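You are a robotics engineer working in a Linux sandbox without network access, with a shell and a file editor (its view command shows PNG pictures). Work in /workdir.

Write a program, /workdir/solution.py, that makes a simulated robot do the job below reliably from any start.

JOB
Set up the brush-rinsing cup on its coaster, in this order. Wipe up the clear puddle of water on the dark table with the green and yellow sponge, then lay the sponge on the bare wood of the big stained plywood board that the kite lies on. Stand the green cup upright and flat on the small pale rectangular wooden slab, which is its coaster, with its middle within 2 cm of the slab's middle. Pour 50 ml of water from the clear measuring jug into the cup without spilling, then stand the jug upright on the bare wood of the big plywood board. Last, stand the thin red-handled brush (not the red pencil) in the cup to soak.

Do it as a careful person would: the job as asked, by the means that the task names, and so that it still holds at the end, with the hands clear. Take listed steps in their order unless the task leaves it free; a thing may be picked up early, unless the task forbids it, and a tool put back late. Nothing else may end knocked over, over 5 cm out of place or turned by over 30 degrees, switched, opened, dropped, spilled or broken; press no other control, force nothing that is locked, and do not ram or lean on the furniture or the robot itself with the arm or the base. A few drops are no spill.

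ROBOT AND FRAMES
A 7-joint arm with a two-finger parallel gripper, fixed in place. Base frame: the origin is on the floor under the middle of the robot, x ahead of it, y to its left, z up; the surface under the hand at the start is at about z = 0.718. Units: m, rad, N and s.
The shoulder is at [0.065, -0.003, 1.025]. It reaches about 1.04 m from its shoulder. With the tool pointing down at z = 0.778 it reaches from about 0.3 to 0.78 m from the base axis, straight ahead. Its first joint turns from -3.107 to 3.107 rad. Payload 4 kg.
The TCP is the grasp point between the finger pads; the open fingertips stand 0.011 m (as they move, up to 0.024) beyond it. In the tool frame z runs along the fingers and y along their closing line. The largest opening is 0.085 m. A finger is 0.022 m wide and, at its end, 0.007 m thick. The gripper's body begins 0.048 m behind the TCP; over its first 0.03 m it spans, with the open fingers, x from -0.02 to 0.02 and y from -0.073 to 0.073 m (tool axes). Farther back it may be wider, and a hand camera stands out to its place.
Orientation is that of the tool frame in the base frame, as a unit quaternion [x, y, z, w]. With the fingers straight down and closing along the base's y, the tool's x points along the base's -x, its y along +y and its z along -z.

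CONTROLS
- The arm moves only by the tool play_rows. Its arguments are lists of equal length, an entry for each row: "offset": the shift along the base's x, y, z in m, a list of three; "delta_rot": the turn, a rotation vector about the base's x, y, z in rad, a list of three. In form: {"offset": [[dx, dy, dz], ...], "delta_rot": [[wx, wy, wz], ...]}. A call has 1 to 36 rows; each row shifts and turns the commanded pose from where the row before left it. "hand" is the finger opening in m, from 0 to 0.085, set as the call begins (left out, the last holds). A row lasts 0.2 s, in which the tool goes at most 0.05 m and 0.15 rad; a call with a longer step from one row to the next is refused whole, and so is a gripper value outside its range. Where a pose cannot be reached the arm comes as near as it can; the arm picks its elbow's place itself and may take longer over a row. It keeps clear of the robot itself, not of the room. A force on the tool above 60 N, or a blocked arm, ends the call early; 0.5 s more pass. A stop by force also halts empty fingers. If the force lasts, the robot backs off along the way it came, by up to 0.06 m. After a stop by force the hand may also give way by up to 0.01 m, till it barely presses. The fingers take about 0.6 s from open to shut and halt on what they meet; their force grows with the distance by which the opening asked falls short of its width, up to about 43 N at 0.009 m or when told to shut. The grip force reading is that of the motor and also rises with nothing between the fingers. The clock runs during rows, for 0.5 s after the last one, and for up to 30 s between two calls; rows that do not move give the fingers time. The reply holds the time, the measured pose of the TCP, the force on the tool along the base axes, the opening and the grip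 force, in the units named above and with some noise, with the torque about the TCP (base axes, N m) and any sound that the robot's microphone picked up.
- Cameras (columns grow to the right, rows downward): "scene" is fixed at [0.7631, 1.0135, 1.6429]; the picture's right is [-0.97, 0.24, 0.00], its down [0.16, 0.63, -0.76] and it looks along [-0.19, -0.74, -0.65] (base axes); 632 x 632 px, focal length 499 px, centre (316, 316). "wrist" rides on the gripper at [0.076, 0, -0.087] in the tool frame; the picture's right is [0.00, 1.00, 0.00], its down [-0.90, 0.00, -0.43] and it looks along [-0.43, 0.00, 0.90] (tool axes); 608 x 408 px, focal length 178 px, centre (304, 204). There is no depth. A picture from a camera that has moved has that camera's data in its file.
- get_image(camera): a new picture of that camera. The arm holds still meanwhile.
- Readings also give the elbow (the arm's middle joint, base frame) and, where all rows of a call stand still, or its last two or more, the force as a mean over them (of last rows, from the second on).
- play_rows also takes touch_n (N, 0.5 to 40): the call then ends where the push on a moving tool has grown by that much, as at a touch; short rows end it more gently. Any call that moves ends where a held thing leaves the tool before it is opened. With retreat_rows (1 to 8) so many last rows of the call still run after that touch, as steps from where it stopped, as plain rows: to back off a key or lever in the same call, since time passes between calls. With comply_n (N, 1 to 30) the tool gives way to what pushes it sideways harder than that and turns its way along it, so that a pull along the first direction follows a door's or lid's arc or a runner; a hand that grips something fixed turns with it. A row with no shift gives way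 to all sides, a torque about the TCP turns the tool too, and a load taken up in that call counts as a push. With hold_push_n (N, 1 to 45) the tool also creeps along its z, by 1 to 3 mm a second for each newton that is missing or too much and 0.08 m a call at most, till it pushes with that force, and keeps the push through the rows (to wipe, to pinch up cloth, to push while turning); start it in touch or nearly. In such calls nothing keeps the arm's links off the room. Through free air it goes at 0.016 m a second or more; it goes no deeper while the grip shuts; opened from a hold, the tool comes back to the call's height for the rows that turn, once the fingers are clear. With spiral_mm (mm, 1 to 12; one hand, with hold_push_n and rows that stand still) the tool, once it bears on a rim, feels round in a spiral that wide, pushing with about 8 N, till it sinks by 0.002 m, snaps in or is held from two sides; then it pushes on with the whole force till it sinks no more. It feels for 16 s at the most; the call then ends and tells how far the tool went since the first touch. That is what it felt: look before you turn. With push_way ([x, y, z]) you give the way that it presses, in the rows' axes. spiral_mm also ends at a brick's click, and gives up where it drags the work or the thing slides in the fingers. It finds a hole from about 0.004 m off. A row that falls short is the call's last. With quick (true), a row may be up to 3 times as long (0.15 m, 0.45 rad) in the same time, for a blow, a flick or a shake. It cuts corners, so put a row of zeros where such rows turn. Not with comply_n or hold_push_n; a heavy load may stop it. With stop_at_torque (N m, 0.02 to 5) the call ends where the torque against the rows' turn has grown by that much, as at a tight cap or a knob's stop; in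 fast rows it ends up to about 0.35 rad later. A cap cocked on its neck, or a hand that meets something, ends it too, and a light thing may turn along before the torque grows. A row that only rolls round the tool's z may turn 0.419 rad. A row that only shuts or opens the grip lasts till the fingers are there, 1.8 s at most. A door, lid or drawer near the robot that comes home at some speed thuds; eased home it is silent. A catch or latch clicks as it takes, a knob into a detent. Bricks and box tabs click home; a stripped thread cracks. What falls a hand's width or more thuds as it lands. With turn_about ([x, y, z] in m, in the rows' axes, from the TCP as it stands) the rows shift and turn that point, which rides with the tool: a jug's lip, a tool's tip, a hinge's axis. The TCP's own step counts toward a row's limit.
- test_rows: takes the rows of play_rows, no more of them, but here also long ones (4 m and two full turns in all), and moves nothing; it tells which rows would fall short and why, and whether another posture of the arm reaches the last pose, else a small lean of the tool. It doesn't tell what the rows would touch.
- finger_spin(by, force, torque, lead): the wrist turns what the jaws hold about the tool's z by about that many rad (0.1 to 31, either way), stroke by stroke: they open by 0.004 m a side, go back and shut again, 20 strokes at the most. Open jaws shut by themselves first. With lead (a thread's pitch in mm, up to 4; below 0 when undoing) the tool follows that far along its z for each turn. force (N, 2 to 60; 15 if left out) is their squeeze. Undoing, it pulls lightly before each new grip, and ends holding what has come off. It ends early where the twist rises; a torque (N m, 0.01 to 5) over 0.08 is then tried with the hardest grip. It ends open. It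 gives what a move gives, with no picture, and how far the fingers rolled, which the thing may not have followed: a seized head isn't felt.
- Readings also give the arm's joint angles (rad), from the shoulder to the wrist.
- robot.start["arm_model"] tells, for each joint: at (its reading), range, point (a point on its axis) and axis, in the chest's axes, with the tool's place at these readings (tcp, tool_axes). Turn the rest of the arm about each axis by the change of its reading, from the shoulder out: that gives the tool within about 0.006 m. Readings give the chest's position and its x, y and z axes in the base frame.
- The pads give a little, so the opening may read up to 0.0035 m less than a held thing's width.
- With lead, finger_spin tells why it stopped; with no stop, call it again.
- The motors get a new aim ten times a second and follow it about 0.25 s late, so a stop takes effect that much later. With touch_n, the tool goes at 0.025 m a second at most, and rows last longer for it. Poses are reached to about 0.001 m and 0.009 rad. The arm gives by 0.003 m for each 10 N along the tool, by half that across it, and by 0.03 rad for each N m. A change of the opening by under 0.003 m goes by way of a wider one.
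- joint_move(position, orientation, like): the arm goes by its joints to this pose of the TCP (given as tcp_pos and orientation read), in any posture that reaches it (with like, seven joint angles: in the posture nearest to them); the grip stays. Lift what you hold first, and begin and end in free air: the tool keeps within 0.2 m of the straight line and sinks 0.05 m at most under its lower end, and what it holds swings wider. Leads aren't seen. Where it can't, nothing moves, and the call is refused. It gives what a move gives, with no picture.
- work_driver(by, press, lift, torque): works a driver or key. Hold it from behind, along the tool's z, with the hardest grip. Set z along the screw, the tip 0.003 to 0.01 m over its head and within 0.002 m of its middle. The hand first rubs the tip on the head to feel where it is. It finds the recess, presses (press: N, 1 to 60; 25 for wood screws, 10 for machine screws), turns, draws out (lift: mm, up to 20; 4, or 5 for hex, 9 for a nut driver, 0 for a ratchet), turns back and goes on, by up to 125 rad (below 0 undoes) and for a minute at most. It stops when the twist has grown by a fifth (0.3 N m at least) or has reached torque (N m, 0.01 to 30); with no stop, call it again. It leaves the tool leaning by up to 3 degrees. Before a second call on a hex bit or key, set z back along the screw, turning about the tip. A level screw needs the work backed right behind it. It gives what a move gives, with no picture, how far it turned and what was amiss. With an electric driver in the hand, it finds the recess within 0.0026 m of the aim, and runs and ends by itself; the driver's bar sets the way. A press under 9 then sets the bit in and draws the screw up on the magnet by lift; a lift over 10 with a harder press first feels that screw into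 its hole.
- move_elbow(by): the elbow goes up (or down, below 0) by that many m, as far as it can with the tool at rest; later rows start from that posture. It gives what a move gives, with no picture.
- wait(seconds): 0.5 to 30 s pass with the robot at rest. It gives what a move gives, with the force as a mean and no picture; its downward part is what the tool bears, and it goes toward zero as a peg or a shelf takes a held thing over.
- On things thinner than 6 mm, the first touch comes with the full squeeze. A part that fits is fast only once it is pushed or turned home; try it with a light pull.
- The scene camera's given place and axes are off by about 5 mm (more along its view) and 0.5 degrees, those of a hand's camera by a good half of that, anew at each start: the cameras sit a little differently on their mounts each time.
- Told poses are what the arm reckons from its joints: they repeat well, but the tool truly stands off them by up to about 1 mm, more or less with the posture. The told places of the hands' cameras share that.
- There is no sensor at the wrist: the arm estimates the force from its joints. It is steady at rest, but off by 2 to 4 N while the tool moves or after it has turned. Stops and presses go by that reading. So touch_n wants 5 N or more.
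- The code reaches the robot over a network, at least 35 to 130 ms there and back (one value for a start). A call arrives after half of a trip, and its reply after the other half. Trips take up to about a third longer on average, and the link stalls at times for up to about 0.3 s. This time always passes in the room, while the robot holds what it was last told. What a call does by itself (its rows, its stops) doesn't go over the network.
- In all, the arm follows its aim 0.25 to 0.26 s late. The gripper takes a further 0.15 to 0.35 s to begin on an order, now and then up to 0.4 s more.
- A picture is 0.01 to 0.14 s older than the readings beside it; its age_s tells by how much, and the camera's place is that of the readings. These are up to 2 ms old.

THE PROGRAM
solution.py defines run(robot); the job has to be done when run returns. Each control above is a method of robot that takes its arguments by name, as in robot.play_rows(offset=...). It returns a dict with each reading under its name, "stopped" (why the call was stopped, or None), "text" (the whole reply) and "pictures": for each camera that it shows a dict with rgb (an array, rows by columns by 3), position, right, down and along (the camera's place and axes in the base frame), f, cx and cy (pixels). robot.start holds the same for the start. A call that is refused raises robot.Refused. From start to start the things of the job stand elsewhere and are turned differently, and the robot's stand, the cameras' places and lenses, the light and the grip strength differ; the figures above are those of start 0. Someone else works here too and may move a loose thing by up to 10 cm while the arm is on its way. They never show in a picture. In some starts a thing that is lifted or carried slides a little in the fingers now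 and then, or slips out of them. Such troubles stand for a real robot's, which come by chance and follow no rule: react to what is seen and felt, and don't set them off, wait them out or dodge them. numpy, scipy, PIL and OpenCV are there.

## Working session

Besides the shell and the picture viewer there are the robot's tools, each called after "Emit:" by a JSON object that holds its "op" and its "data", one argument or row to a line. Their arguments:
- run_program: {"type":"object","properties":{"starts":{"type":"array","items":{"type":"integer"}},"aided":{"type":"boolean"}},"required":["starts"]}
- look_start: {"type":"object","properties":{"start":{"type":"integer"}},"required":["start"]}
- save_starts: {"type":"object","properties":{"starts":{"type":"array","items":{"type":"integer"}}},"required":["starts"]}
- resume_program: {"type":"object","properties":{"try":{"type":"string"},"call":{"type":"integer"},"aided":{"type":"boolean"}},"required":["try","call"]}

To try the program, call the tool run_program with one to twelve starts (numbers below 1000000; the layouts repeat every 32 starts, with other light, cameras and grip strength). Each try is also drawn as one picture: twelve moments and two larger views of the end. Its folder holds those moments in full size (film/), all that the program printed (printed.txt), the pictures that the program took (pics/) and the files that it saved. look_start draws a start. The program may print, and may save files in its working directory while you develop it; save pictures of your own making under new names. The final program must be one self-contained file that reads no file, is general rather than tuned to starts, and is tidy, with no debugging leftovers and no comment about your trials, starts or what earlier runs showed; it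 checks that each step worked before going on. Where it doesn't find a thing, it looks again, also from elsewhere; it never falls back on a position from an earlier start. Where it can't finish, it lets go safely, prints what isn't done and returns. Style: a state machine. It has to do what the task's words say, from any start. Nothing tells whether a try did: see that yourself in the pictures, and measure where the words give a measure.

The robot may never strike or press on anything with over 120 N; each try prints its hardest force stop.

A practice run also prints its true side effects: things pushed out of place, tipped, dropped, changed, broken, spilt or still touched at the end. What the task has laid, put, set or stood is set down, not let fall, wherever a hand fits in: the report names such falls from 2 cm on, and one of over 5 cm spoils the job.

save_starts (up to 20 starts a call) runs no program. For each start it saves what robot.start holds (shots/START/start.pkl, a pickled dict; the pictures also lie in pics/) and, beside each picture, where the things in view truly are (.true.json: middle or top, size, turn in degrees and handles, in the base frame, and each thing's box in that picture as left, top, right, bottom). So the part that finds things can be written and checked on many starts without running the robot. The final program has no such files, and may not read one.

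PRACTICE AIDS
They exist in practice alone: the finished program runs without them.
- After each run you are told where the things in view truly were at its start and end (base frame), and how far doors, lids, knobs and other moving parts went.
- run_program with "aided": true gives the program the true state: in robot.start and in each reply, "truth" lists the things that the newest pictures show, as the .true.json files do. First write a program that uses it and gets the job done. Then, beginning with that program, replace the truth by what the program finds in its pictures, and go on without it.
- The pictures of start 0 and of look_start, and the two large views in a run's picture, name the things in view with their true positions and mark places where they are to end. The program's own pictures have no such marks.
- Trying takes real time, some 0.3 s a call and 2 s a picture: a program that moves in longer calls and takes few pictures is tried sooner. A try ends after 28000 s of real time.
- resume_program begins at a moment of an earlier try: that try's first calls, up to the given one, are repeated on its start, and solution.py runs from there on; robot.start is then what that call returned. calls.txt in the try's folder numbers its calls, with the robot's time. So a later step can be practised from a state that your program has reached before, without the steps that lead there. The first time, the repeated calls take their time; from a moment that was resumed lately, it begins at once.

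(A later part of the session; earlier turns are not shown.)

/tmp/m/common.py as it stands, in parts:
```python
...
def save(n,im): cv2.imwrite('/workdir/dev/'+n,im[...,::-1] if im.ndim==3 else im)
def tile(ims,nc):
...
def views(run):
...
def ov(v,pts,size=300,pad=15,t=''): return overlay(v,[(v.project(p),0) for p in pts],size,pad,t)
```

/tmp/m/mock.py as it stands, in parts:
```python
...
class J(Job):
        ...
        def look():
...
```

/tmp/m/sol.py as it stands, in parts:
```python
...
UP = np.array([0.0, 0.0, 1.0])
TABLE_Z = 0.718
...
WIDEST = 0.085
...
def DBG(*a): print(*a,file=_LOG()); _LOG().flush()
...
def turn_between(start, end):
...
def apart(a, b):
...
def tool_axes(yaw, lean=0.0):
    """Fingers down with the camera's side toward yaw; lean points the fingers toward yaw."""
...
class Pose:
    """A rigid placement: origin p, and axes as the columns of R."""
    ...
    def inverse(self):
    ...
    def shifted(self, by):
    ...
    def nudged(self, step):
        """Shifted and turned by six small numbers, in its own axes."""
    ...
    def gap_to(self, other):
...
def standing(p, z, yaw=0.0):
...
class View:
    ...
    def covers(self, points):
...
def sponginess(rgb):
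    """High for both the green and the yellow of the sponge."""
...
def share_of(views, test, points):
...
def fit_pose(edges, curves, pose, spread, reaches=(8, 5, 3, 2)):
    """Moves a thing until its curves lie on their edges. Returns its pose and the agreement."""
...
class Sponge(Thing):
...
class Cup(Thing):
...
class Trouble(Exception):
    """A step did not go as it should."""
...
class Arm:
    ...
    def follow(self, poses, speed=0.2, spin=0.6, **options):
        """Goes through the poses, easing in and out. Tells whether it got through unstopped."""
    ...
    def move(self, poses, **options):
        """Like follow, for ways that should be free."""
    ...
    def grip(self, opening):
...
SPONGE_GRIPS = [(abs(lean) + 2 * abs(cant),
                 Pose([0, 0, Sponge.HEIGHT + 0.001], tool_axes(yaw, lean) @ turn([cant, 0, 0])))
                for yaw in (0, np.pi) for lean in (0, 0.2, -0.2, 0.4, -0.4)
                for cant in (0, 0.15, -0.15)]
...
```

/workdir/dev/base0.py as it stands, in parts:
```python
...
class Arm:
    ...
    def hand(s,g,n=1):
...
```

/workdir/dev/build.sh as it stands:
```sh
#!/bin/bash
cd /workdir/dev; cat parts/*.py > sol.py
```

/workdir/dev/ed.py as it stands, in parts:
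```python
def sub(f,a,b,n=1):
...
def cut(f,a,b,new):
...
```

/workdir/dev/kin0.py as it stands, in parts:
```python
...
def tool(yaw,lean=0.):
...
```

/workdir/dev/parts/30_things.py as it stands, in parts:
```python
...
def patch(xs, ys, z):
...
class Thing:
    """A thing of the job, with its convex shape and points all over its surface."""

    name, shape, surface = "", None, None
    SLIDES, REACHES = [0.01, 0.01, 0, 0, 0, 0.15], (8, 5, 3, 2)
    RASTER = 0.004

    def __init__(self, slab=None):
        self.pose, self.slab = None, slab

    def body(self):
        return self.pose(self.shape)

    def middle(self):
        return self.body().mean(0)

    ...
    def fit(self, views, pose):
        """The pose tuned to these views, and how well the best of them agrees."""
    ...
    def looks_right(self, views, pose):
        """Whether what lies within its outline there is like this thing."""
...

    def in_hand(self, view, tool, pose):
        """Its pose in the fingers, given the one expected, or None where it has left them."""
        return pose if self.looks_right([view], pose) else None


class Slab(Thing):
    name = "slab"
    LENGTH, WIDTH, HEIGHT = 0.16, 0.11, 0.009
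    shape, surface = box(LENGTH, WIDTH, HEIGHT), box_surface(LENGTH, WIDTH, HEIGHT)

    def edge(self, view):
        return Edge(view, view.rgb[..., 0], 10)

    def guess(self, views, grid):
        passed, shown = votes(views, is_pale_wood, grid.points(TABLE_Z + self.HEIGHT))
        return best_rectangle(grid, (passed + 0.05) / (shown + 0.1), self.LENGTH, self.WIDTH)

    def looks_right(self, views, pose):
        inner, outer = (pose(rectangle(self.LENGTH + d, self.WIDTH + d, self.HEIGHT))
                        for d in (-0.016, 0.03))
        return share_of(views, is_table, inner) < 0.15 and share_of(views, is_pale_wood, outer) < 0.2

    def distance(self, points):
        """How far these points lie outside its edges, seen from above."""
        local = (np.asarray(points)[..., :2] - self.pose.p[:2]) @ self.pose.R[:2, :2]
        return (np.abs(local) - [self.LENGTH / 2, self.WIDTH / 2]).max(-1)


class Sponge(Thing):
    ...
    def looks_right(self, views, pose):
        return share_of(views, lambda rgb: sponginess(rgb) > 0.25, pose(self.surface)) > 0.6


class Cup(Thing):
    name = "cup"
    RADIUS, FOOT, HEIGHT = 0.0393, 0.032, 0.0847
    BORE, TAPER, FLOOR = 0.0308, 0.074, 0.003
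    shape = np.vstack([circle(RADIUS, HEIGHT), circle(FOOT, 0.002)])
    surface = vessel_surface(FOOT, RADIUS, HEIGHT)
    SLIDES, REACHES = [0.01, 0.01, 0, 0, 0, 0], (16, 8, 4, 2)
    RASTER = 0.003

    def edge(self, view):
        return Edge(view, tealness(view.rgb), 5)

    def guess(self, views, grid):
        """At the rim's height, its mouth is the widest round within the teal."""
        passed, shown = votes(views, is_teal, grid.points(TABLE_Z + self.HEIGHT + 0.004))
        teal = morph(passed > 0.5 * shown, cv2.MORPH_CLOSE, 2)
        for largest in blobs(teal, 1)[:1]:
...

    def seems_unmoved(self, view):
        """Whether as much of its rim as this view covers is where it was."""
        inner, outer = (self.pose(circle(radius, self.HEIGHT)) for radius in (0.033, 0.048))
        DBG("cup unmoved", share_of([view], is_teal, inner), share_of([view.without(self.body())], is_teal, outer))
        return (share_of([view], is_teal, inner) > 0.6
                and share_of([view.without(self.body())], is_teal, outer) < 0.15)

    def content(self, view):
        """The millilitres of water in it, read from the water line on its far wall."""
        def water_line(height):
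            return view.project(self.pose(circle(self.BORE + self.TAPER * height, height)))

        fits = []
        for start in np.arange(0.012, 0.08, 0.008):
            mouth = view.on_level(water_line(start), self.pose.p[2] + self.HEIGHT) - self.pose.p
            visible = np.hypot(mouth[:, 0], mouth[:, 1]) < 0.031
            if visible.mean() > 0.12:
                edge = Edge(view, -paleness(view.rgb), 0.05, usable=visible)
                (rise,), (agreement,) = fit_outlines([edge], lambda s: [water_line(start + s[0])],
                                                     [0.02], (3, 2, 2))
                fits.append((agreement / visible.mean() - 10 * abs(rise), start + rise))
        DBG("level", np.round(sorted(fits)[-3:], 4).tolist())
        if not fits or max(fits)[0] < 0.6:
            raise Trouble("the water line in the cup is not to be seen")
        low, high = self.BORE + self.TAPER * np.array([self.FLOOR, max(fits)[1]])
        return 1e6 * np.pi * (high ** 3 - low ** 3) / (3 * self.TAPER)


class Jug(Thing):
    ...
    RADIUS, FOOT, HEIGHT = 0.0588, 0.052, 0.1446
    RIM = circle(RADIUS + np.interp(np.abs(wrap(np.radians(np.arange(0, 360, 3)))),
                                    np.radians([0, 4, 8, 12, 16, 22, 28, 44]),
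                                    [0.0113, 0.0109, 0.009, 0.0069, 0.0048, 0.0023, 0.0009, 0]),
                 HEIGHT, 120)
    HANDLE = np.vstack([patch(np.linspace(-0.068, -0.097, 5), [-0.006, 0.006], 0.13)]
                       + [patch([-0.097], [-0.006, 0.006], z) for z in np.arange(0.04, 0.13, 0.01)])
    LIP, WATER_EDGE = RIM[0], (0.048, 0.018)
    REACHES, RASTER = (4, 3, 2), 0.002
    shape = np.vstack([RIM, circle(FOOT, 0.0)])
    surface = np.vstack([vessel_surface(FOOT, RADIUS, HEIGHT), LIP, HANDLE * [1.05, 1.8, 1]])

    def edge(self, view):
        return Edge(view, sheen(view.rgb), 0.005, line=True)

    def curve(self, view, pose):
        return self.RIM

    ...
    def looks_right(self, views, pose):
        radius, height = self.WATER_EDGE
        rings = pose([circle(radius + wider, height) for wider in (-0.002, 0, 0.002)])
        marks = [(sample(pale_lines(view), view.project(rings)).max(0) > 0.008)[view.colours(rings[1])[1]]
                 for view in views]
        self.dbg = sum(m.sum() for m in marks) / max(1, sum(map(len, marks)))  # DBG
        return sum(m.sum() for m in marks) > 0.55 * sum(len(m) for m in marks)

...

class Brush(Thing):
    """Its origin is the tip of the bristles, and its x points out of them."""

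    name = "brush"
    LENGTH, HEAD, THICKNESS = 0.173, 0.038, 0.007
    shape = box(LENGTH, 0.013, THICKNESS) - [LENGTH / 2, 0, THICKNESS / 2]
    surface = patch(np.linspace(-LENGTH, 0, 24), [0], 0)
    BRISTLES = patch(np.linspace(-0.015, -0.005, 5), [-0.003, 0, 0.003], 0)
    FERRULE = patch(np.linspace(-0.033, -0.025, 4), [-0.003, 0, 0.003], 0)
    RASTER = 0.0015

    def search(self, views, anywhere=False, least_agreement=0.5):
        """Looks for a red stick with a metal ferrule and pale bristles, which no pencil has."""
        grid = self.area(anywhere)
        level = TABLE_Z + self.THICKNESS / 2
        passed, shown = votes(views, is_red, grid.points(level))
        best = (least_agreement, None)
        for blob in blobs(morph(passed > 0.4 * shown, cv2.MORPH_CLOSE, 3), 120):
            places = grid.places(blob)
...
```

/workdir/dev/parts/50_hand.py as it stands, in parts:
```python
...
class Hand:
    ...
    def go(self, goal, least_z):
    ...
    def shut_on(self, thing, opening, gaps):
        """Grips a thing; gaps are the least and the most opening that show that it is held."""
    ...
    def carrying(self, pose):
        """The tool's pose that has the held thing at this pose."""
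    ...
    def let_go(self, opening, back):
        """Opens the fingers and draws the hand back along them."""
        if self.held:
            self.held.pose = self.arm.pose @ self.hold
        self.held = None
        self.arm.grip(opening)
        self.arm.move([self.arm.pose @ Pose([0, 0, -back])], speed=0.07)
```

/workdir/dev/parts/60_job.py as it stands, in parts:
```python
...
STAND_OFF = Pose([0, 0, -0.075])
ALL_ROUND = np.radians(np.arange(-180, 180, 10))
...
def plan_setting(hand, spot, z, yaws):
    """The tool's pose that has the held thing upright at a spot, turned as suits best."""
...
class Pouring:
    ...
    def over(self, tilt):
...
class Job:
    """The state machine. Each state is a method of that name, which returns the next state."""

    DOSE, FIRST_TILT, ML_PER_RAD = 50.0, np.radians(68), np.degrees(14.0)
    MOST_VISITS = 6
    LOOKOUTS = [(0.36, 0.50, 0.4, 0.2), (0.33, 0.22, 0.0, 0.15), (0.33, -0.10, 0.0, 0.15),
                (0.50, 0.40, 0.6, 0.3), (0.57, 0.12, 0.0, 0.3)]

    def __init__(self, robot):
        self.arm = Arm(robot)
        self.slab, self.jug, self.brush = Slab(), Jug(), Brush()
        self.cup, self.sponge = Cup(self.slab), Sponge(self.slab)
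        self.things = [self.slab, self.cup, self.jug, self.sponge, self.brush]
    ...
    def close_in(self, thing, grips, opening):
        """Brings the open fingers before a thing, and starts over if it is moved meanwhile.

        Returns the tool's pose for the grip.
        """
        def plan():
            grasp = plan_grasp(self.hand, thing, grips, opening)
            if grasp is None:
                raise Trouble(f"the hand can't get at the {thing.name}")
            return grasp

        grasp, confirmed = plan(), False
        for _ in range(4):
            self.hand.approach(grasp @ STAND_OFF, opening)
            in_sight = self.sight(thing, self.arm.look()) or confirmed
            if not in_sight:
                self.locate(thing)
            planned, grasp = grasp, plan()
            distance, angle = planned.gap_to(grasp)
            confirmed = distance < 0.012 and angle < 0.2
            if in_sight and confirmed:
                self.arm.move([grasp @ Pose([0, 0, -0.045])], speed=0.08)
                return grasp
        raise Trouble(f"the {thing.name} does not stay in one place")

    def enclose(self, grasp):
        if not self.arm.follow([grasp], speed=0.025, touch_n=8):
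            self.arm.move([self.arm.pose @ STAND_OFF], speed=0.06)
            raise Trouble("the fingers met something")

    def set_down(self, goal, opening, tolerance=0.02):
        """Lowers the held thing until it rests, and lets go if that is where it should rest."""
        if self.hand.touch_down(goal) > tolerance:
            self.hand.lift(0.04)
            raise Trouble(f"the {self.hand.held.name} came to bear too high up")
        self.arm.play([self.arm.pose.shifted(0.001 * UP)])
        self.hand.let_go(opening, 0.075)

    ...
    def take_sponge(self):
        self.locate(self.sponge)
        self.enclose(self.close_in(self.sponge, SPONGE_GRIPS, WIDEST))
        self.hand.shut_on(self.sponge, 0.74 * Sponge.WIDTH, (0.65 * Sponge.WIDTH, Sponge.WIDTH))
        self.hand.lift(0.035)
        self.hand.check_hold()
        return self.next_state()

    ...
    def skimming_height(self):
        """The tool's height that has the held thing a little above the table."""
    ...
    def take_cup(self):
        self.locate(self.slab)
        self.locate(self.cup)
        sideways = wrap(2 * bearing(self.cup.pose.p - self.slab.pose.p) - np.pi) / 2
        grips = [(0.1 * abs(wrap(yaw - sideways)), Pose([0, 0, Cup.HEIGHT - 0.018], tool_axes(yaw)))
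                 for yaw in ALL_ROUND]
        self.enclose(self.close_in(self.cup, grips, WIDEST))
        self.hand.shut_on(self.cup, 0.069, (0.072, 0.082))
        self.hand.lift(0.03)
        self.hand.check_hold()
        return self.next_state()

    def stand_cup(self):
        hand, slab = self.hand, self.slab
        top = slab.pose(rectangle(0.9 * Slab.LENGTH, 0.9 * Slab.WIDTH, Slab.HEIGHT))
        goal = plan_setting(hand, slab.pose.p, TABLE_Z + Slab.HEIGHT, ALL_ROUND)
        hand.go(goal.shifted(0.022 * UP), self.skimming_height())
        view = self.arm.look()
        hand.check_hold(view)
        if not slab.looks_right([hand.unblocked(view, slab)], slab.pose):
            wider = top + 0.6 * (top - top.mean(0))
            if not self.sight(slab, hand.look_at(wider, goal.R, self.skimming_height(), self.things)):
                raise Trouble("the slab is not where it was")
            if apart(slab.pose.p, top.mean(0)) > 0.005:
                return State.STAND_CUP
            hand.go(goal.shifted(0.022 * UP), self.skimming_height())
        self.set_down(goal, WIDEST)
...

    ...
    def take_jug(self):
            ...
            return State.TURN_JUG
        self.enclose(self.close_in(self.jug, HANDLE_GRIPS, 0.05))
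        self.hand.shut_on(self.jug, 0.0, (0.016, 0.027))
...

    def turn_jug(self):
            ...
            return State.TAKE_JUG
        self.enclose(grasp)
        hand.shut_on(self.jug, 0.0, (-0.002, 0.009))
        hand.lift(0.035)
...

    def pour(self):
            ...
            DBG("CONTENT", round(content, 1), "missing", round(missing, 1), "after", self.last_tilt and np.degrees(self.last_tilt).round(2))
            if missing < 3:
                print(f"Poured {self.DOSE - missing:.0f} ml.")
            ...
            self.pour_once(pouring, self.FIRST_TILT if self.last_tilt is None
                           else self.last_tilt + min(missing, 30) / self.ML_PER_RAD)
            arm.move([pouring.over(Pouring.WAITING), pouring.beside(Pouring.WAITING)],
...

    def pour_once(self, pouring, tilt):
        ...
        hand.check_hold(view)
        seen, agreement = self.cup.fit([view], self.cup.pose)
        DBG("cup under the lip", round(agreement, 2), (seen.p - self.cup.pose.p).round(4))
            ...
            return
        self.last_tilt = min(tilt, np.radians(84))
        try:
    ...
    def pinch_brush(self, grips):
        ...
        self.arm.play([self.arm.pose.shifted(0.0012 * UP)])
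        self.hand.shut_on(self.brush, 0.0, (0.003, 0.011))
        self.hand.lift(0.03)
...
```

```bash
cd /workdir/dev; cat common.py; cat mock.py; cat lg.sh lc.sh ed.py; ls /workdir /workdir/runs 2>/dev/null | head -60
```

```text
import pickle, json, numpy as np, cv2
def load(s):
    d=pickle.load(open(f'/workdir/shots/{s}/start.pkl','rb'))
    t={}
    for c in ('wrist','scene'):
        for th in json.load(open(f'/workdir/shots/{s}/pics/000_{c}.true.json'))['things']:
            t.setdefault(th['name'],th)
    return d,t
def save(n,im): cv2.imwrite('/workdir/dev/'+n,im[...,::-1] if im.ndim==3 else im)
def tile(ims,nc):
    ims=list(ims)
    while len(ims)%nc: ims.append(np.zeros_like(ims[0]))
    return np.vstack([np.hstack(ims[i:i+nc]) for i in range(0,len(ims),nc)])
import glob,os
def pics(run,cam=None):
    out=[]
    d=rundir(run)
    for f in sorted(glob.glob(d+'/pics/*.png')):
        if cam and cam not in os.path.basename(f): continue
        p=json.load(open(f[:-4]+'.json'))
        for k in ('position','right','down','along'): p[k]=np.array(p[k])
        p['rgb']=cv2.imread(f)[...,::-1].copy(); p['name']=os.path.basename(f)[:-4]
        out.append(p)
    return out
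def views(run):
    import sol
    d=rundir(run)
    meta=json.load(open(d+'/picmeta.json')); P=pics(run); P=P[len(P)-len(meta):]
    m=np.array(meta[-1]['mount']); out=[]
    for p,x in zip(P,meta):
        v=sol.View(p,m,np.array(meta[-1].get('gains',1.0)),x['gap']) if 'wrist' in p['name'] else sol.View(p)
        v.tool=sol.Pose(x['p'],x['R']); v.gap=x['gap']; v.wrist='wrist' in p['name']; out.append(v)
    return out
def lab(im,t):
    im=np.ascontiguousarray(np.clip(im,0,255).astype(np.uint8)); cv2.putText(im,str(t),(3,16),0,0.55,(255,255,0),2); return im
def sheet(run,idx,nc=3,sc=1.0,crop=None):
    V=views(run); ims=[]
    for i in idx:
        im=V[i].rgb
        if im.shape[0]!=408: im=cv2.copyMakeBorder(cv2.resize(im,(408,408)),0,0,100,100,0)
        if crop: im=im[crop[1]:crop[3],crop[0]:crop[2]]
        ims.append(lab(cv2.resize(im,None,fx=sc,fy=sc,interpolation=cv2.INTER_CUBIC if sc>1 else cv2.INTER_AREA),i))
    save('a.png',tile(ims,nc))
def overlay(v,outs,size=440,pad=12,t=''):
    uv=np.vstack([o[0] for o in outs]); lo=np.maximum(uv.min(0)-pad,0); hi=np.minimum(uv.max(0)+pad,v.rgb.shape[1::-1]); s=size/(hi-lo).max()
    im=cv2.warpAffine(v.rgb,np.array([[s,0,-s*lo[0]],[0,s,-s*lo[1]]]),(size,size),flags=cv2.INTER_CUBIC); im=lab(im*1.25,t)
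    for o,c in zip(outs,[(255,0,0),(255,255,0),(255,0,255),(0,0,255)]*3):
        for p in (o[0] if len(o)<3 else o[0][o[2]]): cv2.circle(im,tuple(np.round((p-lo)*s*16).astype(int).tolist()),14,c,-1,cv2.LINE_AA,4)
    return im

def rundir(run):
    return f'/workdir/runs/{run[0]:03d}_start{run[1]}' if isinstance(run,tuple) else glob.glob(f'/workdir/runs/{run:03d}_*')[0]
S7=[0,3,5,7,9,13,15,17,23,26,28]
def setup(s,run=7):
    import sol
    d,t=load(s); P=pics((run,s),'wrist'); g=sol.colour_gains([sol.View(p,gap=.085) for p in P]); V=[sol.View(p,None,g,0.085) for p in P]
    slab=sol.Slab(); cup=sol.Cup(slab); D=sol.DBG; sol.DBG=lambda *a:0
    for th in (slab,cup): th.pose=th.search(V)
    sol.fit_mount(V,[slab,cup])
    for th in (slab,cup): th.pose=th.search(V)
    sol.DBG=D
    return V,t,slab,cup
def ov(v,pts,size=300,pad=15,t=''): return overlay(v,[(v.project(p),0) for p in pts],size,pad,t)
"""Planning test: true places instead of vision, my own kinematics instead of the robot."""
from common import *
import sol,sys,time,io,contextlib
from sol import *
sol.DBG=lambda *a:0; sol.DBG_READING=lambda *a:0; sol.DBG_PIC=lambda *a:0
class Refused(Exception): pass
class Robot:
    Refused=Refused
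    def __init__(s,d):
        s.start=d; s.K=Kinematics(d); s.K.low-=.08; s.K.high+=.08
        s.q=np.array(d['joint angles']); s.pose=s.K.forward(s.q)[0]; s.gap=.085; s.t=0; s.short=0
        s.start=dict(d,**s.read())
    def read(s,stopped=None):
        return {'t':s.t,'tcp_pos':s.pose.p,'orientation':Rotation.from_matrix(s.pose.R).as_quat(),'joint angles':s.q,'finger_gap':s.gap,'finger_force':5,'stopped':stopped,'text':stopped or ''}
    def play_rows(s,offset,delta_rot,hand=None,touch_n=None):
        assert len(offset)<=36
        if hand is not None: s.gap=hand
        for o,r in zip(offset,delta_rot):
            if np.linalg.norm(o)>.05 or np.linalg.norm(r)>.15: raise Refused('row too long')
            p=Pose(s.pose.p+o,turn(r)@s.pose.R); q=s.K.solve(p,s.q); s.t+=.2
            if q is None: return s.read('fell short')
            s.pose,s.q=p,q; s.job.watch()
        s.t+=.6
        return s.read()
    def joint_move(s,position,orientation,like):
        s.pose=Pose(position,Rotation.from_quat(orientation).as_matrix()); s.q=np.array(like); s.t+=3; return s.read()
    def wait(s,seconds): s.t+=seconds; return s.read()
class J(Job):
    def setup(s,t,seed):
        rng=np.random.default_rng(seed); R=np.radians
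        by=t['plywood work board'].get('top',t['plywood work board'].get('centre'))[1]; s.by=by
        g=lambda n:(np.array(t[n]['centre']),R(t[n]['yaw']))
        c,y=g('dye sample board'); s.slab.pose=standing(c,TABLE_Z,y+R(90))
        c,y=g('rinse cup'); s.cup.pose=standing(c,TABLE_Z)
        k=np.array(t['sponge']['corners'])[:,:2]; c=t['sponge']['centre']; y=bearing(max(k[0]+k[1]-k[2]-k[3],k[0]+k[3]-k[1]-k[2],key=np.linalg.norm)); s.sponge.pose=standing(c,TABLE_Z,y)
        c,y=g('measuring jug'); s.jug.pose=standing(c-.016*heading(y),TABLE_Z,y+np.pi)
        c,y=g('glue brush'); s.brush.pose=standing(c+.0865*heading(y),TABLE_Z+.0035,y)
        s.pud=np.load('puddle.npy')+[0,by]
        G=s.ground.grid
        s.ground.table=(G.x>.195)&((G.x<.585)|(G.y>by+.45))&(G.y>by-.3)&(G.y<by+.68)&~((G.x>.44)&(G.y<by+.01))&(G.x<.72)
        s.ground.board=(G.x>.625)&(G.x<.8)&(G.y>by-.1)&(G.y<by+.32)&(G.distance_to([.713,by+.113])>.014)&(G.distance_to([.725,by-.035])>.01)
        s.moved=''
        if seed:
            th=s.things[seed%5]; old=th.pose; s.moved=th.name
            for _ in range(200):
                th.pose=Pose(old.p+rng.uniform(.05,.1)*heading(rng.uniform(0,7)),turn(rng.uniform(-.4,.4)*UP*(th is not s.cup))@old.R)
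                P=th.pose(th.surface)
                if s.hand.obstacles(th).query(P)[0].min()>.01 and P[:,0].min()>.2 and P[:,0].max()<.65 and cKDTree(s.pud).query(P[:,:2])[0].min()>.005: break
            else: th.pose=old
        s.arm.robot.job=s; s.least=(1,''); s.trace=[]
        def look():
            v=s.arm.foresee(s.arm.pose); v.told=v.pose; v.open=np.zeros_like(v.open); v.open[2:-2,2:-2]=1; v.hide_fingers(s.arm.gap); s.arm.newest=v; return v
        s.arm.look=look
        h=s.hand
        h.check_hold=lambda view=None:None
        def touch(goal,leeway=0): s.arm.move([goal]); return 0.
        h.touch_down=touch
        so=h.shut_on
        h.shut_on=lambda th,o,gaps: so(th,max(o,(gaps[0]+gaps[1])/2) if th is not s.sponge else o,gaps)
        s.ground.map_board=lambda v:None
        s.slab.looks_right=lambda *a:True; s.cup.seems_unmoved=lambda v:True; s.brush.stands_in=lambda *a:True
        s.cup.fit=lambda v,p:(p,1.); s.cup.content=lambda v:65+max(0,np.degrees(s.last_tilt or 0)-69)*12.5
    def watch(s):
        h=s.hand; r=h.room([s.arm.robot.pose],h.spheres(s.arm.gap,h.held,h.hold) if h.held in (s.jug,) else hand_spheres(s.arm.gap)[[7,8,16,17,18,19,20,21,22,23,24]],h.obstacles(s.slab))[0]
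        s.least=min(s.least,(round(float(r),3),s.trace[-1] if s.trace else ''))
    def survey(s): s.puddle=s.pud; list(s.lookouts()); return s.next_state()
    def sight(s,thing,*views,**k): return max(v.covers(thing.body()) for v in views)>.6
    def notice_moves(s,v): pass
    def water_left(s):
        sol.find_water=lambda *a:[]
        return Job.water_left(s)
for st in State:
    n=st.name.lower()
    if hasattr(J,n):
        def mk(f,n):
            def w(s): s.trace.append(n); return f(s)
            return w
        setattr(J,n,mk(getattr(J,n),n))
def one(a):
    s,seed=a; d,t=load(s); j=J(Robot(d)); j.setup(t,seed); o=io.StringIO(); t0=time.time()
    with contextlib.redirect_stdout(o): j.run()
    L=[l for l in dict.fromkeys(o.getvalue().splitlines()) if not l.startswith(('Poured','The job is done'))]; L=[l[10:] if l[0]=='C' else 'FAIL' for l in L]
    return s,seed,j.moved,[x for x in j.trace if x in('turn_jug','shift_brush')],j.least,round(time.time()-t0),L
if __name__=='__main__':
    import multiprocessing as mp
    jobs=eval(sys.argv[1]); n=0; T=0; tj=sb=0
    for r in mp.Pool(2).imap(one,jobs):
        n+=1; T=max(T,r[5]); tj+='turn_jug' in r[3]; sb+='shift_brush' in r[3]
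        if r[-1] or r[4][0]<.002 or len(r[3])>len(set(r[3])): print(*r,flush=True)
    print(n,'runs; longest',T,'turn',tj,'shift',sb)
#!/bin/sh
# lg.sh run start : short log
grep -v "^slab (\|^cup (\|^jug (\|^sponge (\|^brush [0-9]\|^     \.\|^easiest\|^level\|^jug in hand\|^cup under\|^cup off" /workdir/runs/$(printf %03d $1)_start$2/log.txt | tr '\n' ';' | sed 's/;== /\n/g; s/  */ /g; s/np.float64//g' | cut -c1-${3:-1500}; echo
#!/bin/sh
# lc.sh run start from to
sed -n "/$3/,/$4/p" /workdir/runs/$(printf %03d $1)_start$2/log.txt | sed 's/np.float64//g; s/q \[[^]]*\]//; s/  */ /g' | cut -c1-${5:-150}
def sub(f,a,b,n=1):
    s=open('/workdir/dev/parts/'+f).read(); assert s.count(a)>=1,(f,a); open('/workdir/dev/parts/'+f,'w').write(s.replace(a,b) if n==0 else s.replace(a,b,n))
def cut(f,a,b,new):
    s=open('/workdir/dev/parts/'+f).read(); i=s.index(a); j=s.index(b,i) if b else len(s); open('/workdir/dev/parts/'+f,'w').write(s[:i]+new+s[j:])
/workdir:
dev
pics
runs
shots
solution.py
start0

/workdir/runs:
003_start0
004_start1
005_start1
006_start1
007_start0
007_start13
007_start15
007_start17
007_start20
007_start23
007_start26
007_start28
007_start3
007_start5
007_start7
007_start9
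008_start3
009_start3
010_start0
010_start20
010_start3
010_start5
011_start13
011_start7
012_start19
012_start7
012_start8
```

```bash
cd /workdir/dev; for s in 7 8 19; do ./lg.sh 12 $s 420; done; cat mock.out
```

```text
== SURVEY 0.0; pic 0; pic 1; pic 2; pic 3; pic 4; pic 5; pic 6; pic 7;mount [-0.69 2.31 6.15 -1.59 -0.94 3.52] [0.42 1. 0.99 1. 0.52 0.58 0.96 0.67 1. 0.99 1. 0.94 0.63];puddle 1408 [0.259375 0.4074517]
TAKE_SPONGE 34.1; pic 8; pic 9; pic 10; pic 11
WIPE 55.0; pic 12; pic 13;water [(5493, [0.259, 0.408]), (14, [0.239, 0.372])];strokes 1.4 -40 0.0111;touch -0.0009
WIPE 84.6; pic 14; pic 15;water []
LAY_SPONGE 89.2; pic 16;touch 0.0006; pic 17
TAKE_CUP 107.8; pic 18; pic 19; pic 20; pic 21
STAND_CUP 124.2; pic 22;touch 0.0; pic 23
TAKE_JUG 137.2; pic 24
TURN_JUG 140.3; pic 25;touch 0.0004
TAKE_JUG 164.8; pic 26; pic 27; pic 28
POUR 181.4;pouring 100.0 -1; pic 29; pic 30; pic 31;CONTENT 64.8 missing 50.0 after None; pic 32; pic 33;CONTENT 64.4 missing 50.4 after 68.0; pic 34; pic 35;CONTENT 80.2 missing 34.6 after 70.14; pic 36; pic 37;CONTENT 99.6 missing 15.2 after 72.29; pic 38; pic 39;CONTENT 116.8 missing -2.0 after 73.37;PRINT Poured 52 ml.; pic 40
STAND_JUG 301.3; pic 41;touch 0.0001; pic 42
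TAKE_BRUSH 324.5; pic 43; pic 44
SHIFT_BRUSH 330.3; pic 45;touch -0.0007;touch -0.0002
TAKE_BRUSH 354.2; pic 46; pic 47; pic 48;touch -0.0008;PRINT Could not take the brush: the fingers missed the brush
RECOVER 372.4
TAKE_BRUSH 376.8; pic 49;PRINT The brush is no longer where it was.; pic 50; pic 51;touch -0.0011; pic 52;brush in hand 0.0 0.92 83
SOAK_BRUSH 399.2; pic 53;brush in hand -0.0005 0.97 67;cup unmoved 0.6451612903225806 0.0
INSPECT 415.1; pic 54; pic 55;brush stands 1.0; pic 56; pic 57;PRINT The job is done.;

== SURVEY 0.0; pic 0; pic 1; pic 2; pic 3; pic 4; pic 5; pic 6; pic 7;mount [-1.07 1.13 -3.36 -2.34 0.87 2.89] [0.44 0.97 0.99 1. 0.79 0.82 0.87 0.4 0.74 1. 0.99 1. 0.98 0.69];puddle 1401 [0.25844254 0.35759029]
TAKE_SPONGE 39.2; pic 8; pic 9; pic 10
WIPE 59.0; pic 11; pic 12;water [(5671, [0.259, 0.358])];strokes 1.3 160 0.0079;touch -0.0006
WIPE 98.0; pic 13; pic 14;water []
LAY_SPONGE 102.0; pic 15;touch 0.0021; pic 16
TAKE_CUP 122.4; pic 17; pic 18; pic 19; pic 20
STAND_CUP 140.8; pic 21;touch 0.0; pic 22
TAKE_JUG 153.7; pic 23
TURN_JUG 156.8; pic 24;touch 0.0002
TAKE_JUG 180.7; pic 25; pic 26; pic 27
POUR 197.0;pouring 90.0 -1; pic 28; pic 29; pic 30;CONTENT 62.6 missing 50.0 after None; pic 31; pic 32;CONTENT 62.4 missing 50.2 after 68.0; pic 33; pic 34;CONTENT 80.3 missing 32.3 after 70.14; pic 35; pic 36;CONTENT 98.0 missing 14.6 after 72.29; pic 37; pic 38;CONTENT 113.5 missing -0.9 after 73.33;PRINT Poured 51 ml.; pic 39
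STAND_JUG 316.4; pic 40;touch -0.0002; pic 41
TAKE_BRUSH 334.3; pic 42; pic 43; pic 44;touch -0.0006; pic 45;brush in hand 0.0005 0.91 69
SOAK_BRUSH 357.8; pic 46;brush in hand 0.0 0.99 80;cup unmoved 0.6612903225806451 0.0
INSPECT 373.7; pic 47; pic 48;brush stands 1.0; pic 49; pic 50;PRINT The job is done.;

== SURVEY 0.0; pic 0; pic 1; pic 2; pic 3; pic 4; pic 5; pic 6; pic 7;mount [-0.91 1.78 -2.74 2.16 2.36 -1.24] [0.26 0.81 0.99 1. 0.76 1. 0.38 0.58 0.53 0.77 1. 0.98 1. 0.94; 0.82];puddle 1201 [0.256398 0.3135204]
TAKE_SPONGE 34.3; pic 8; pic 9; pic 10
WIPE 55.0; pic 11; pic 12;water [(5347, [0.257, 0.311])];strokes 1.18 20 0.0026;touch 0.0013
WIPE 95.8; pic 13; pic 14;water []
LAY_SPONGE 100.0; pic 15;touch 0.0009; pic 16
TAKE_CUP 121.5; pic 17; pic 18; pic 19; pic 20
STAND_CUP 139.2; pic 21;touch 0.0243;touch 0.0241;PRINT Could not stand the cup on its coaster: the cup came to bear too high up
RECOVER 148.6
PUT_BACK 149.8; pic 22; pic 23;touch 0.0241;touch 0.0241; pic 24; pic 25
TAKE_CUP 169.9; pic 26; pic 27; pic 28; pic 29
STAND_CUP 187.0; pic 30;touch -0.0002; pic 31
TAKE_JUG 200.6; pic 32
TURN_JUG 203.6; pic 33;touch 0.0005
TAKE_JUG 230.3; pic 34; pic 35; pic 36
POUR 244.8;pouring 90.0 -1; pic 37; pic 38; pic 39;CONTENT 64.7 missing 50.0 after None; pic 40; pic 41;CONTENT 65.0 missing 49.7 after 68.0; pic 42; pic 43;CONTENT 80.6 missing 34.1 after 70.14; pic 44; pic 45;CONTENT 104.4 missing 10.3 after 72.29; pic 46; pic 47;CONTENT 115.7 missing -1.0 after 73.02;PRINT Poured 51 ml.; pic 48
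STAND_JUG 365.6; pic 49;touch 0.0009; pic 50
TAKE_BRUSH 387.1; pic 51; pic 52; pic 53;touch -0.0005; pic 54;brush in hand 0.001 1.01 80
SOAK_BRUSH 406.7; pic 55;brush in hand -0.001 0.99 68;cup unmoved 1.0 0.0
INSPECT 422.4; pic 56; pic 57;brush stands 1.0; pic 58; pic 59;PRINT The job is done.;
```

```bash
cd /workdir/dev; cat > t5.py <<'E'
from common import *
import sol
from sol import *
def at_hand(self, view, tool, pose, SLIPS, PLAY):
    edge, hold = self.edge(view), tool.inverse() @ pose
    res=[]
    for slide, swing in SLIPS:
        moved = tool.nudged([0, 0, slide, 0, -np.radians(swing), 0])
        for reaches in (12,8),(5,3,2):
            curve = hold(self.curve(view, moved @ hold))
            moved, (agreement,) = fit_pose([edge], [curve], moved, PLAY, reaches)
        cov=view.covers(moved(curve))
        res.append((agreement/max(cov,.5),cov,moved))
    return res,hold
ims=[]
for run,i,kind in [((12,7),21,'c'),((12,7),22,'c'),((12,8),20,'c'),((12,19),20,'c'),((12,19),21,'c'),((12,19),29,'c'),((12,7),11,'s'),((12,7),14,'s'),((12,7),16,'s'),((12,8),10,'s'),((12,8),15,'s'),((12,19),13,'s')]:
    v=views(run)[i]
    if kind=='c': th=Cup(); grip=Pose([0,0,Cup.HEIGHT-.018],tool_axes(0))
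    else: th=Sponge(); grip=SPONGE_GRIPS[0][1]
    pose=v.tool@grip.inverse()
    if kind=='s': pose=standing(pose([0,0,.031]),pose([0,0,.031])[2]-.031,v.tool.yaw)
    res,hold=at_hand(th,v,v.tool,pose,[(0,0),(.012,0),(.024,0)],[0.004,0.001,0.01,0.005,0.1,0.005])
    print(run,i,kind,[(round(a,2),round(c,2),((m.p-v.tool.p)@v.tool.R*1e3).round(1).tolist(),np.degrees(turn_between(v.tool.R,m.R)@v.tool.R)[1].round(1).item()) for a,c,m in res])
    a,c,m=max(res,key=lambda r:r[0])
    ims.append(ov(v,[(m@hold)(th.curve(v,m@hold)),pose(th.curve(v,pose))],380,15,f'{run} {i}'))
save('a.png',tile(ims,4))
E
sh build.sh; python t5.py 2>&1 | sed 's/np.float64//g'
```

```text
(12, 7) 21 c [((0.78), 0.4, [-0.8, -0.4, 2.0], 0.1), ((0.78), 0.4, [-0.8, -0.4, 2.0], 0.0), ((0.78), 0.39, [-0.8, -0.3, 2.0], 0.1)]
(12, 7) 22 c [((0.8), 0.41, [-1.5, -0.2, 2.0], 0.8), ((0.8), 0.41, [-1.5, -0.2, 2.0], 0.8), ((0.8), 0.41, [-1.5, -0.2, 2.0], 0.8)]
(12, 8) 20 c [((0.91), 0.47, [-0.4, 0.2, 0.5], 0.4), ((0.91), 0.47, [-0.4, 0.2, 0.5], 0.4), ((0.89), 0.47, [-0.5, 0.3, 0.5], 0.5)]
(12, 19) 20 c [((0.98), 0.66, [-0.1, -0.1, 24.2], 0.9), ((0.98), 0.66, [-0.1, -0.1, 24.2], 0.9), ((0.98), 0.66, [-0.1, -0.2, 24.2], 0.9)]
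(12, 19) 21 c [((0.41), 0.64, [-1.2, 0.6, 27.1], 0.9), ((0.78), 0.66, [-0.7, 0.4, 24.2], 1.1), ((0.78), 0.66, [-0.7, 0.4, 24.2], 1.1)]
(12, 19) 29 c [((0.91), 0.49, [-1.0, -0.3, 0.9], 0.3), ((0.91), 0.49, [-1.0, -0.2, 0.9], 0.4), ((0.91), 0.49, [-1.0, -0.3, 0.9], 0.3)]
(12, 7) 11 s [((0.66), 0.64, [1.1, -0.3, 7.3], -1.3), ((0.66), 0.64, [1.1, -0.3, 7.3], -1.3), ((0.48), 0.62, [2.9, -0.3, 1.6], -9.6)]
(12, 7) 14 s [((0.66), 0.64, [0.9, -1.1, 6.1], 0.4), ((0.71), 0.64, [0.8, 0.3, 7.9], -1.1), ((0.66), 0.62, [0.9, -1.2, 6.0], 0.4)]
(12, 7) 16 s [((0.67), 0.63, [0.4, -1.2, 8.7], -0.8), ((0.67), 0.64, [0.5, -1.0, 8.6], -0.8), ((0.45), 0.62, [2.1, -0.7, 3.3], -8.4)]
(12, 8) 10 s [((0.67), 0.64, [1.3, 0.1, 1.5], 1.4), ((0.64), 0.62, [0.7, -0.1, 6.2], -2.1), ((0.43), 0.6, [4.0, 0.0, -1.5], -15.0)]
(12, 8) 15 s [((0.6), 0.63, [0.3, 0.0, 8.0], -0.9), ((0.58), 0.63, [0.3, 0.0, 8.0], -0.9), ((0.58), 0.63, [0.3, 0.1, 8.0], -0.9)]
(12, 19) 13 s [((0.8), 0.61, [-0.1, -0.3, 8.0], -0.9), ((0.8), 0.61, [-0.1, -0.3, 8.0], -0.9), ((0.82), 0.61, [-0.1, -0.2, 8.1], -1.0)]
```

View /workdir/dev/a.png

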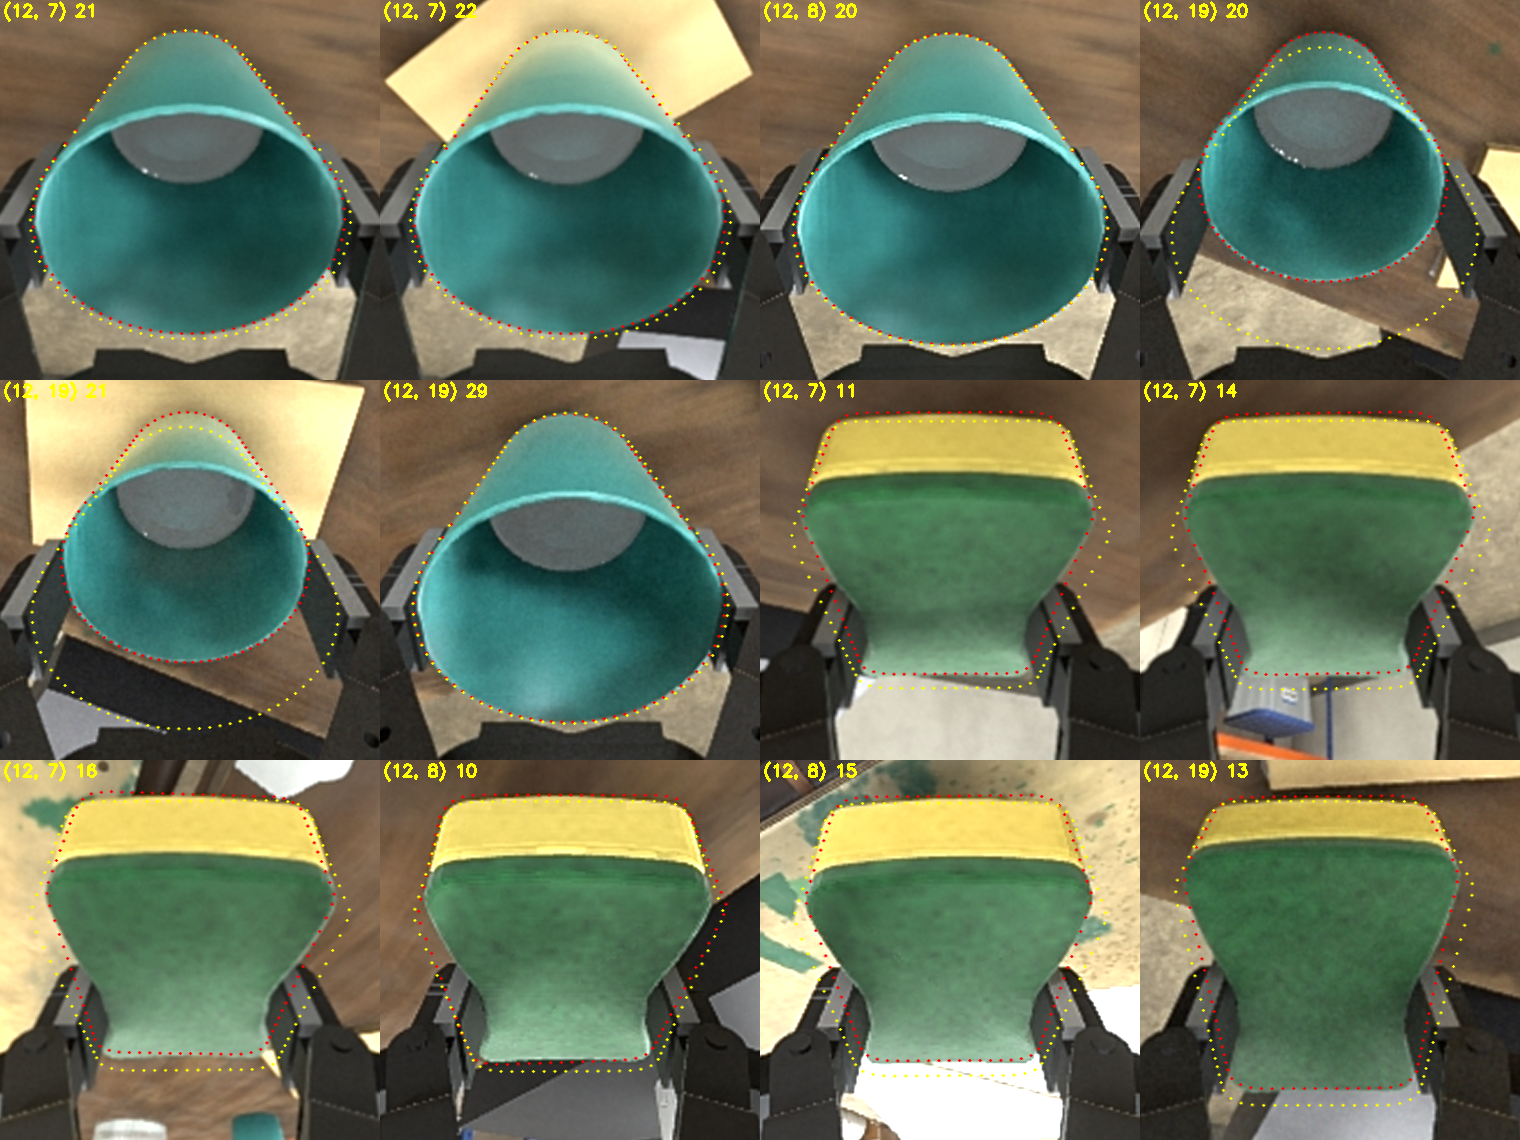

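```bash
cd /workdir/dev; grep -h "cup under" ../runs/01[012]*/log.txt | awk '{print $5}' | sort -n | tr '\n' ' '; echo; grep -h "jug in hand" ../runs/01[12]*/log.txt | awk '{print $4}' | sort -n | tr '\n' ' '; echo
cat > e1.py <<'E'
from ed import *
T='30_things.py'
sub(T,'''    SLIDES, REACHES = [0.01, 0.01, 0, 0, 0, 0.15], (8, 5, 3, 2)
    RASTER = 0.004
''','''    SLIDES, REACHES = [0.01, 0.01, 0, 0, 0, 0.15], (8, 5, 3, 2)
    PLAY, SLIPS = [0.004, 0.001, 0.004, 0.005, 0.2, 0.005], [(0, 0)]
    RASTER = 0.004
''')
cut(T,'    def in_hand(self, view, tool, pose):\n        """Its pose in the fingers','class Slab','''    def seems_unmoved(self, view):
        """Whether as much of its outline as this view covers is where it was."""
        curve = self.curve(view, self.pose)
        pose, (agreement,) = fit_pose([self.edge(view)], [curve], self.pose,
                                      [0.004, 0.004, 0.001, 0, 0, 0.02], (8, 5, 3))
        DBG(self.name, "unmoved", round(agreement / max(view.covers(pose(curve)), 0.01), 2), round(view.covers(pose(curve)), 2), round(1e3 * apart(pose.p, self.pose.p), 1))
        return agreement >= 0.35 * view.covers(pose(curve)) and apart(pose.p, self.pose.p) < 0.007

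    def in_hand(self, view, tool, pose):
        """Its pose in the fingers, where it can slide and swing; None where it has left them."""
        edge, hold = self.edge(view), tool.inverse() @ pose
        best = (0.5, None)
        for slide, swing in self.SLIPS:
            moved = tool.nudged([0, 0, slide, 0, -np.radians(swing), 0])
            for reaches in (12, 8), (5, 3, 2):
                curve = hold(self.curve(view, moved @ hold))
                moved, (agreement,) = fit_pose([edge], [curve], moved, self.PLAY, reaches)
            agreement /= max(view.covers(moved(curve)), 0.35)
            best = max(best, (agreement, moved @ hold), key=lambda entry: entry[0])
            if agreement > 0.85:
                break
        DBG(self.name, "in hand", round(best[0], 2), best[1] and (((best[1] @ hold.inverse()).p - tool.p) @ tool.R * 1e3).round(1), best[1] and np.degrees(turn_between(pose.R, best[1].R) @ tool.R).round(2))
        return best[1]


''')
sub(T,'''        return share_of(views, lambda rgb: sponginess(rgb) > 0.25, pose(self.surface)) > 0.6
''','''        return share_of(views, lambda rgb: sponginess(rgb) > 0.25, pose(self.surface)) > 0.6

    def in_hand(self, view, tool, pose):
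        """The fingers squeeze it out of shape, so only its colour counts."""
        return pose if self.looks_right([view], pose) else None
''')
sub(T,'''(16, 8, 4, 2)
''','''(16, 8, 4, 2)
    SLIPS = [(slide, swing) for swing in (0, 12, -12) for slide in (0, 0.012, 0.024)]
''')
cut(T,'    def seems_unmoved(self, view):\n        """Whether as much of its rim','    def content','')
sub(T,'''    REACHES, RASTER = (4, 3, 2), 0.002
''','''    SLIPS = [(0, swing) for swing in (0, 4, -4, 8, -8, *range(12, 50, 4))]
    REACHES, RASTER = (4, 3, 2), 0.002
''')
cut(T,'\n    def in_hand(self, view, tool, pose):\n        """The jug can','\n\nclass Brush','')
sub(T,"        self.dbg = sum(m.sum() for m in marks) / max(1, sum(map(len, marks)))  # DBG\n","")
sub(T,'''    def in_hand(self, view, tool, pose):
        """The end of the red''','''    def seems_unmoved(self, view):
        DBG("brush unmoved", share_of([view], is_red, self.pose(self.SHAFT)), share_of([view], is_red, self.pose(self.FERRULE)))
        return (share_of([view], is_red, self.pose(self.SHAFT)) > 0.5
                and share_of([view], is_red, self.pose(self.FERRULE)) < 0.5)

    def in_hand(self, view, tool, pose):
        """The end of the red''')
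sub(T,'''    RASTER = 0.0015
''','''    SHAFT = patch(np.linspace(-0.09, -0.042, 12), [-0.001, 0.001], 0)
    RASTER = 0.0015
''')
J='60_job.py'
sub(J,'''                self.arm.move([grasp @ Pose([0, 0, -0.045])], speed=0.08)
                return grasp
''','''                self.arm.move([grasp @ Pose([0, 0, -0.045])], speed=0.08)
                self.make_sure_of(thing, grasp)
                return grasp
''')
cut(J,'    def enclose(self, grasp):','    def set_down','''    def make_sure_of(self, thing, grasp):
        if not thing.seems_unmoved(self.arm.look()):
            self.arm.move([grasp @ STAND_OFF], speed=0.06)
            raise Trouble(f"the {thing.name} is no longer before the fingers")

    def enclose(self, thing, grasp):
        if not self.arm.follow([grasp], speed=0.025, touch_n=8):
            self.arm.move([grasp @ STAND_OFF], speed=0.06)
            raise Trouble("the fingers met something")
        self.make_sure_of(thing, grasp)

''')
sub(J,'self.enclose(self.close_in(self.sponge,','self.enclose(self.sponge, self.close_in(self.sponge,')
sub(J,'self.enclose(self.close_in(self.cup,','self.enclose(self.cup, self.close_in(self.cup,')
sub(J,'self.enclose(self.close_in(self.jug,','self.enclose(self.jug, self.close_in(self.jug,')
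sub(J,'self.enclose(grasp)','self.enclose(self.jug, grasp)')
sub(J,'''        self.hand.shut_on(self.brush''','''        self.make_sure_of(self.brush, grasp)
        self.hand.shut_on(self.brush''')
sub(J,'''            hand.go(goal.shifted(0.022 * UP), self.skimming_height())
        self.set_down(goal, WIDEST)
''','''        goal = hand.carrying(standing(slab.pose.p, level, (self.arm.pose @ hand.hold).yaw))
        hand.go(goal.shifted(0.022 * UP), self.skimming_height())
        self.set_down(goal, WIDEST)
''')
sub(J,'''        goal = plan_setting(hand, slab.pose.p, TABLE_Z + Slab.HEIGHT, ALL_ROUND)''','''        goal = plan_setting(hand, slab.pose.p, level, ALL_ROUND)''')
sub(J,'''        hand, slab = self.hand, self.slab
''','''        hand, slab, level = self.hand, self.slab, TABLE_Z + Slab.HEIGHT
''')
cut(J,'        seen, agreement = self.cup.fit([view], self.cup.pose)','        self.last_tilt = min','''        if not self.cup.seems_unmoved(view) or arm.pose.gap_to(pouring.over(ready))[1] > 0.08:
            return
''')
sub(J,'np.radians(68), np.degrees(14.0)','np.radians(70), np.degrees(14.0)')
sub(J,'min(missing, 30)','min(missing, 25)')
sub(J,'if missing < 3:','if missing < 3.5:')
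sub(J,'MOST_VISITS = 6','MOST_VISITS = 8')
sub('50_hand.py','self.arm.move([self.arm.pose @ Pose([0, 0, -back])], speed=0.07)','self.arm.follow([self.arm.pose @ Pose([0, 0, -back])], speed=0.07)')
E
python e1.py; sh build.sh; cat mock.out
```

```text
0.61 0.65 0.66 0.67 0.67 0.67 0.69 0.71 0.72 0.72 0.73 0.74 0.75 0.75 0.77 0.78 0.78 0.82 0.82 0.82 0.83 0.85 0.87 0.88 0.89 0.9 0.92 0.92 0.93 0.93 0.93 0.96 1.0 1.0 1.0 1.0 
0.77 0.78 0.82 0.83 0.83 0.83 0.83 0.84 0.84 0.84 0.85 0.85 0.86 0.86 0.86 0.86 0.86 0.86 0.86 0.86 0.86 0.87 0.87 0.87 0.87 0.87 0.87 0.88 0.88 0.88 0.88 0.88 0.88 0.88 0.88 0.89 0.89 0.89 0.89 0.89 0.89 0.89 0.9 0.9 0.91 0.91 0.91 0.92 0.92 0.92 0.92 0.93 0.93 0.93 0.93 0.94 0.94 0.94 0.95 0.96 0.96 0.97 0.97 0.97 0.98 
```

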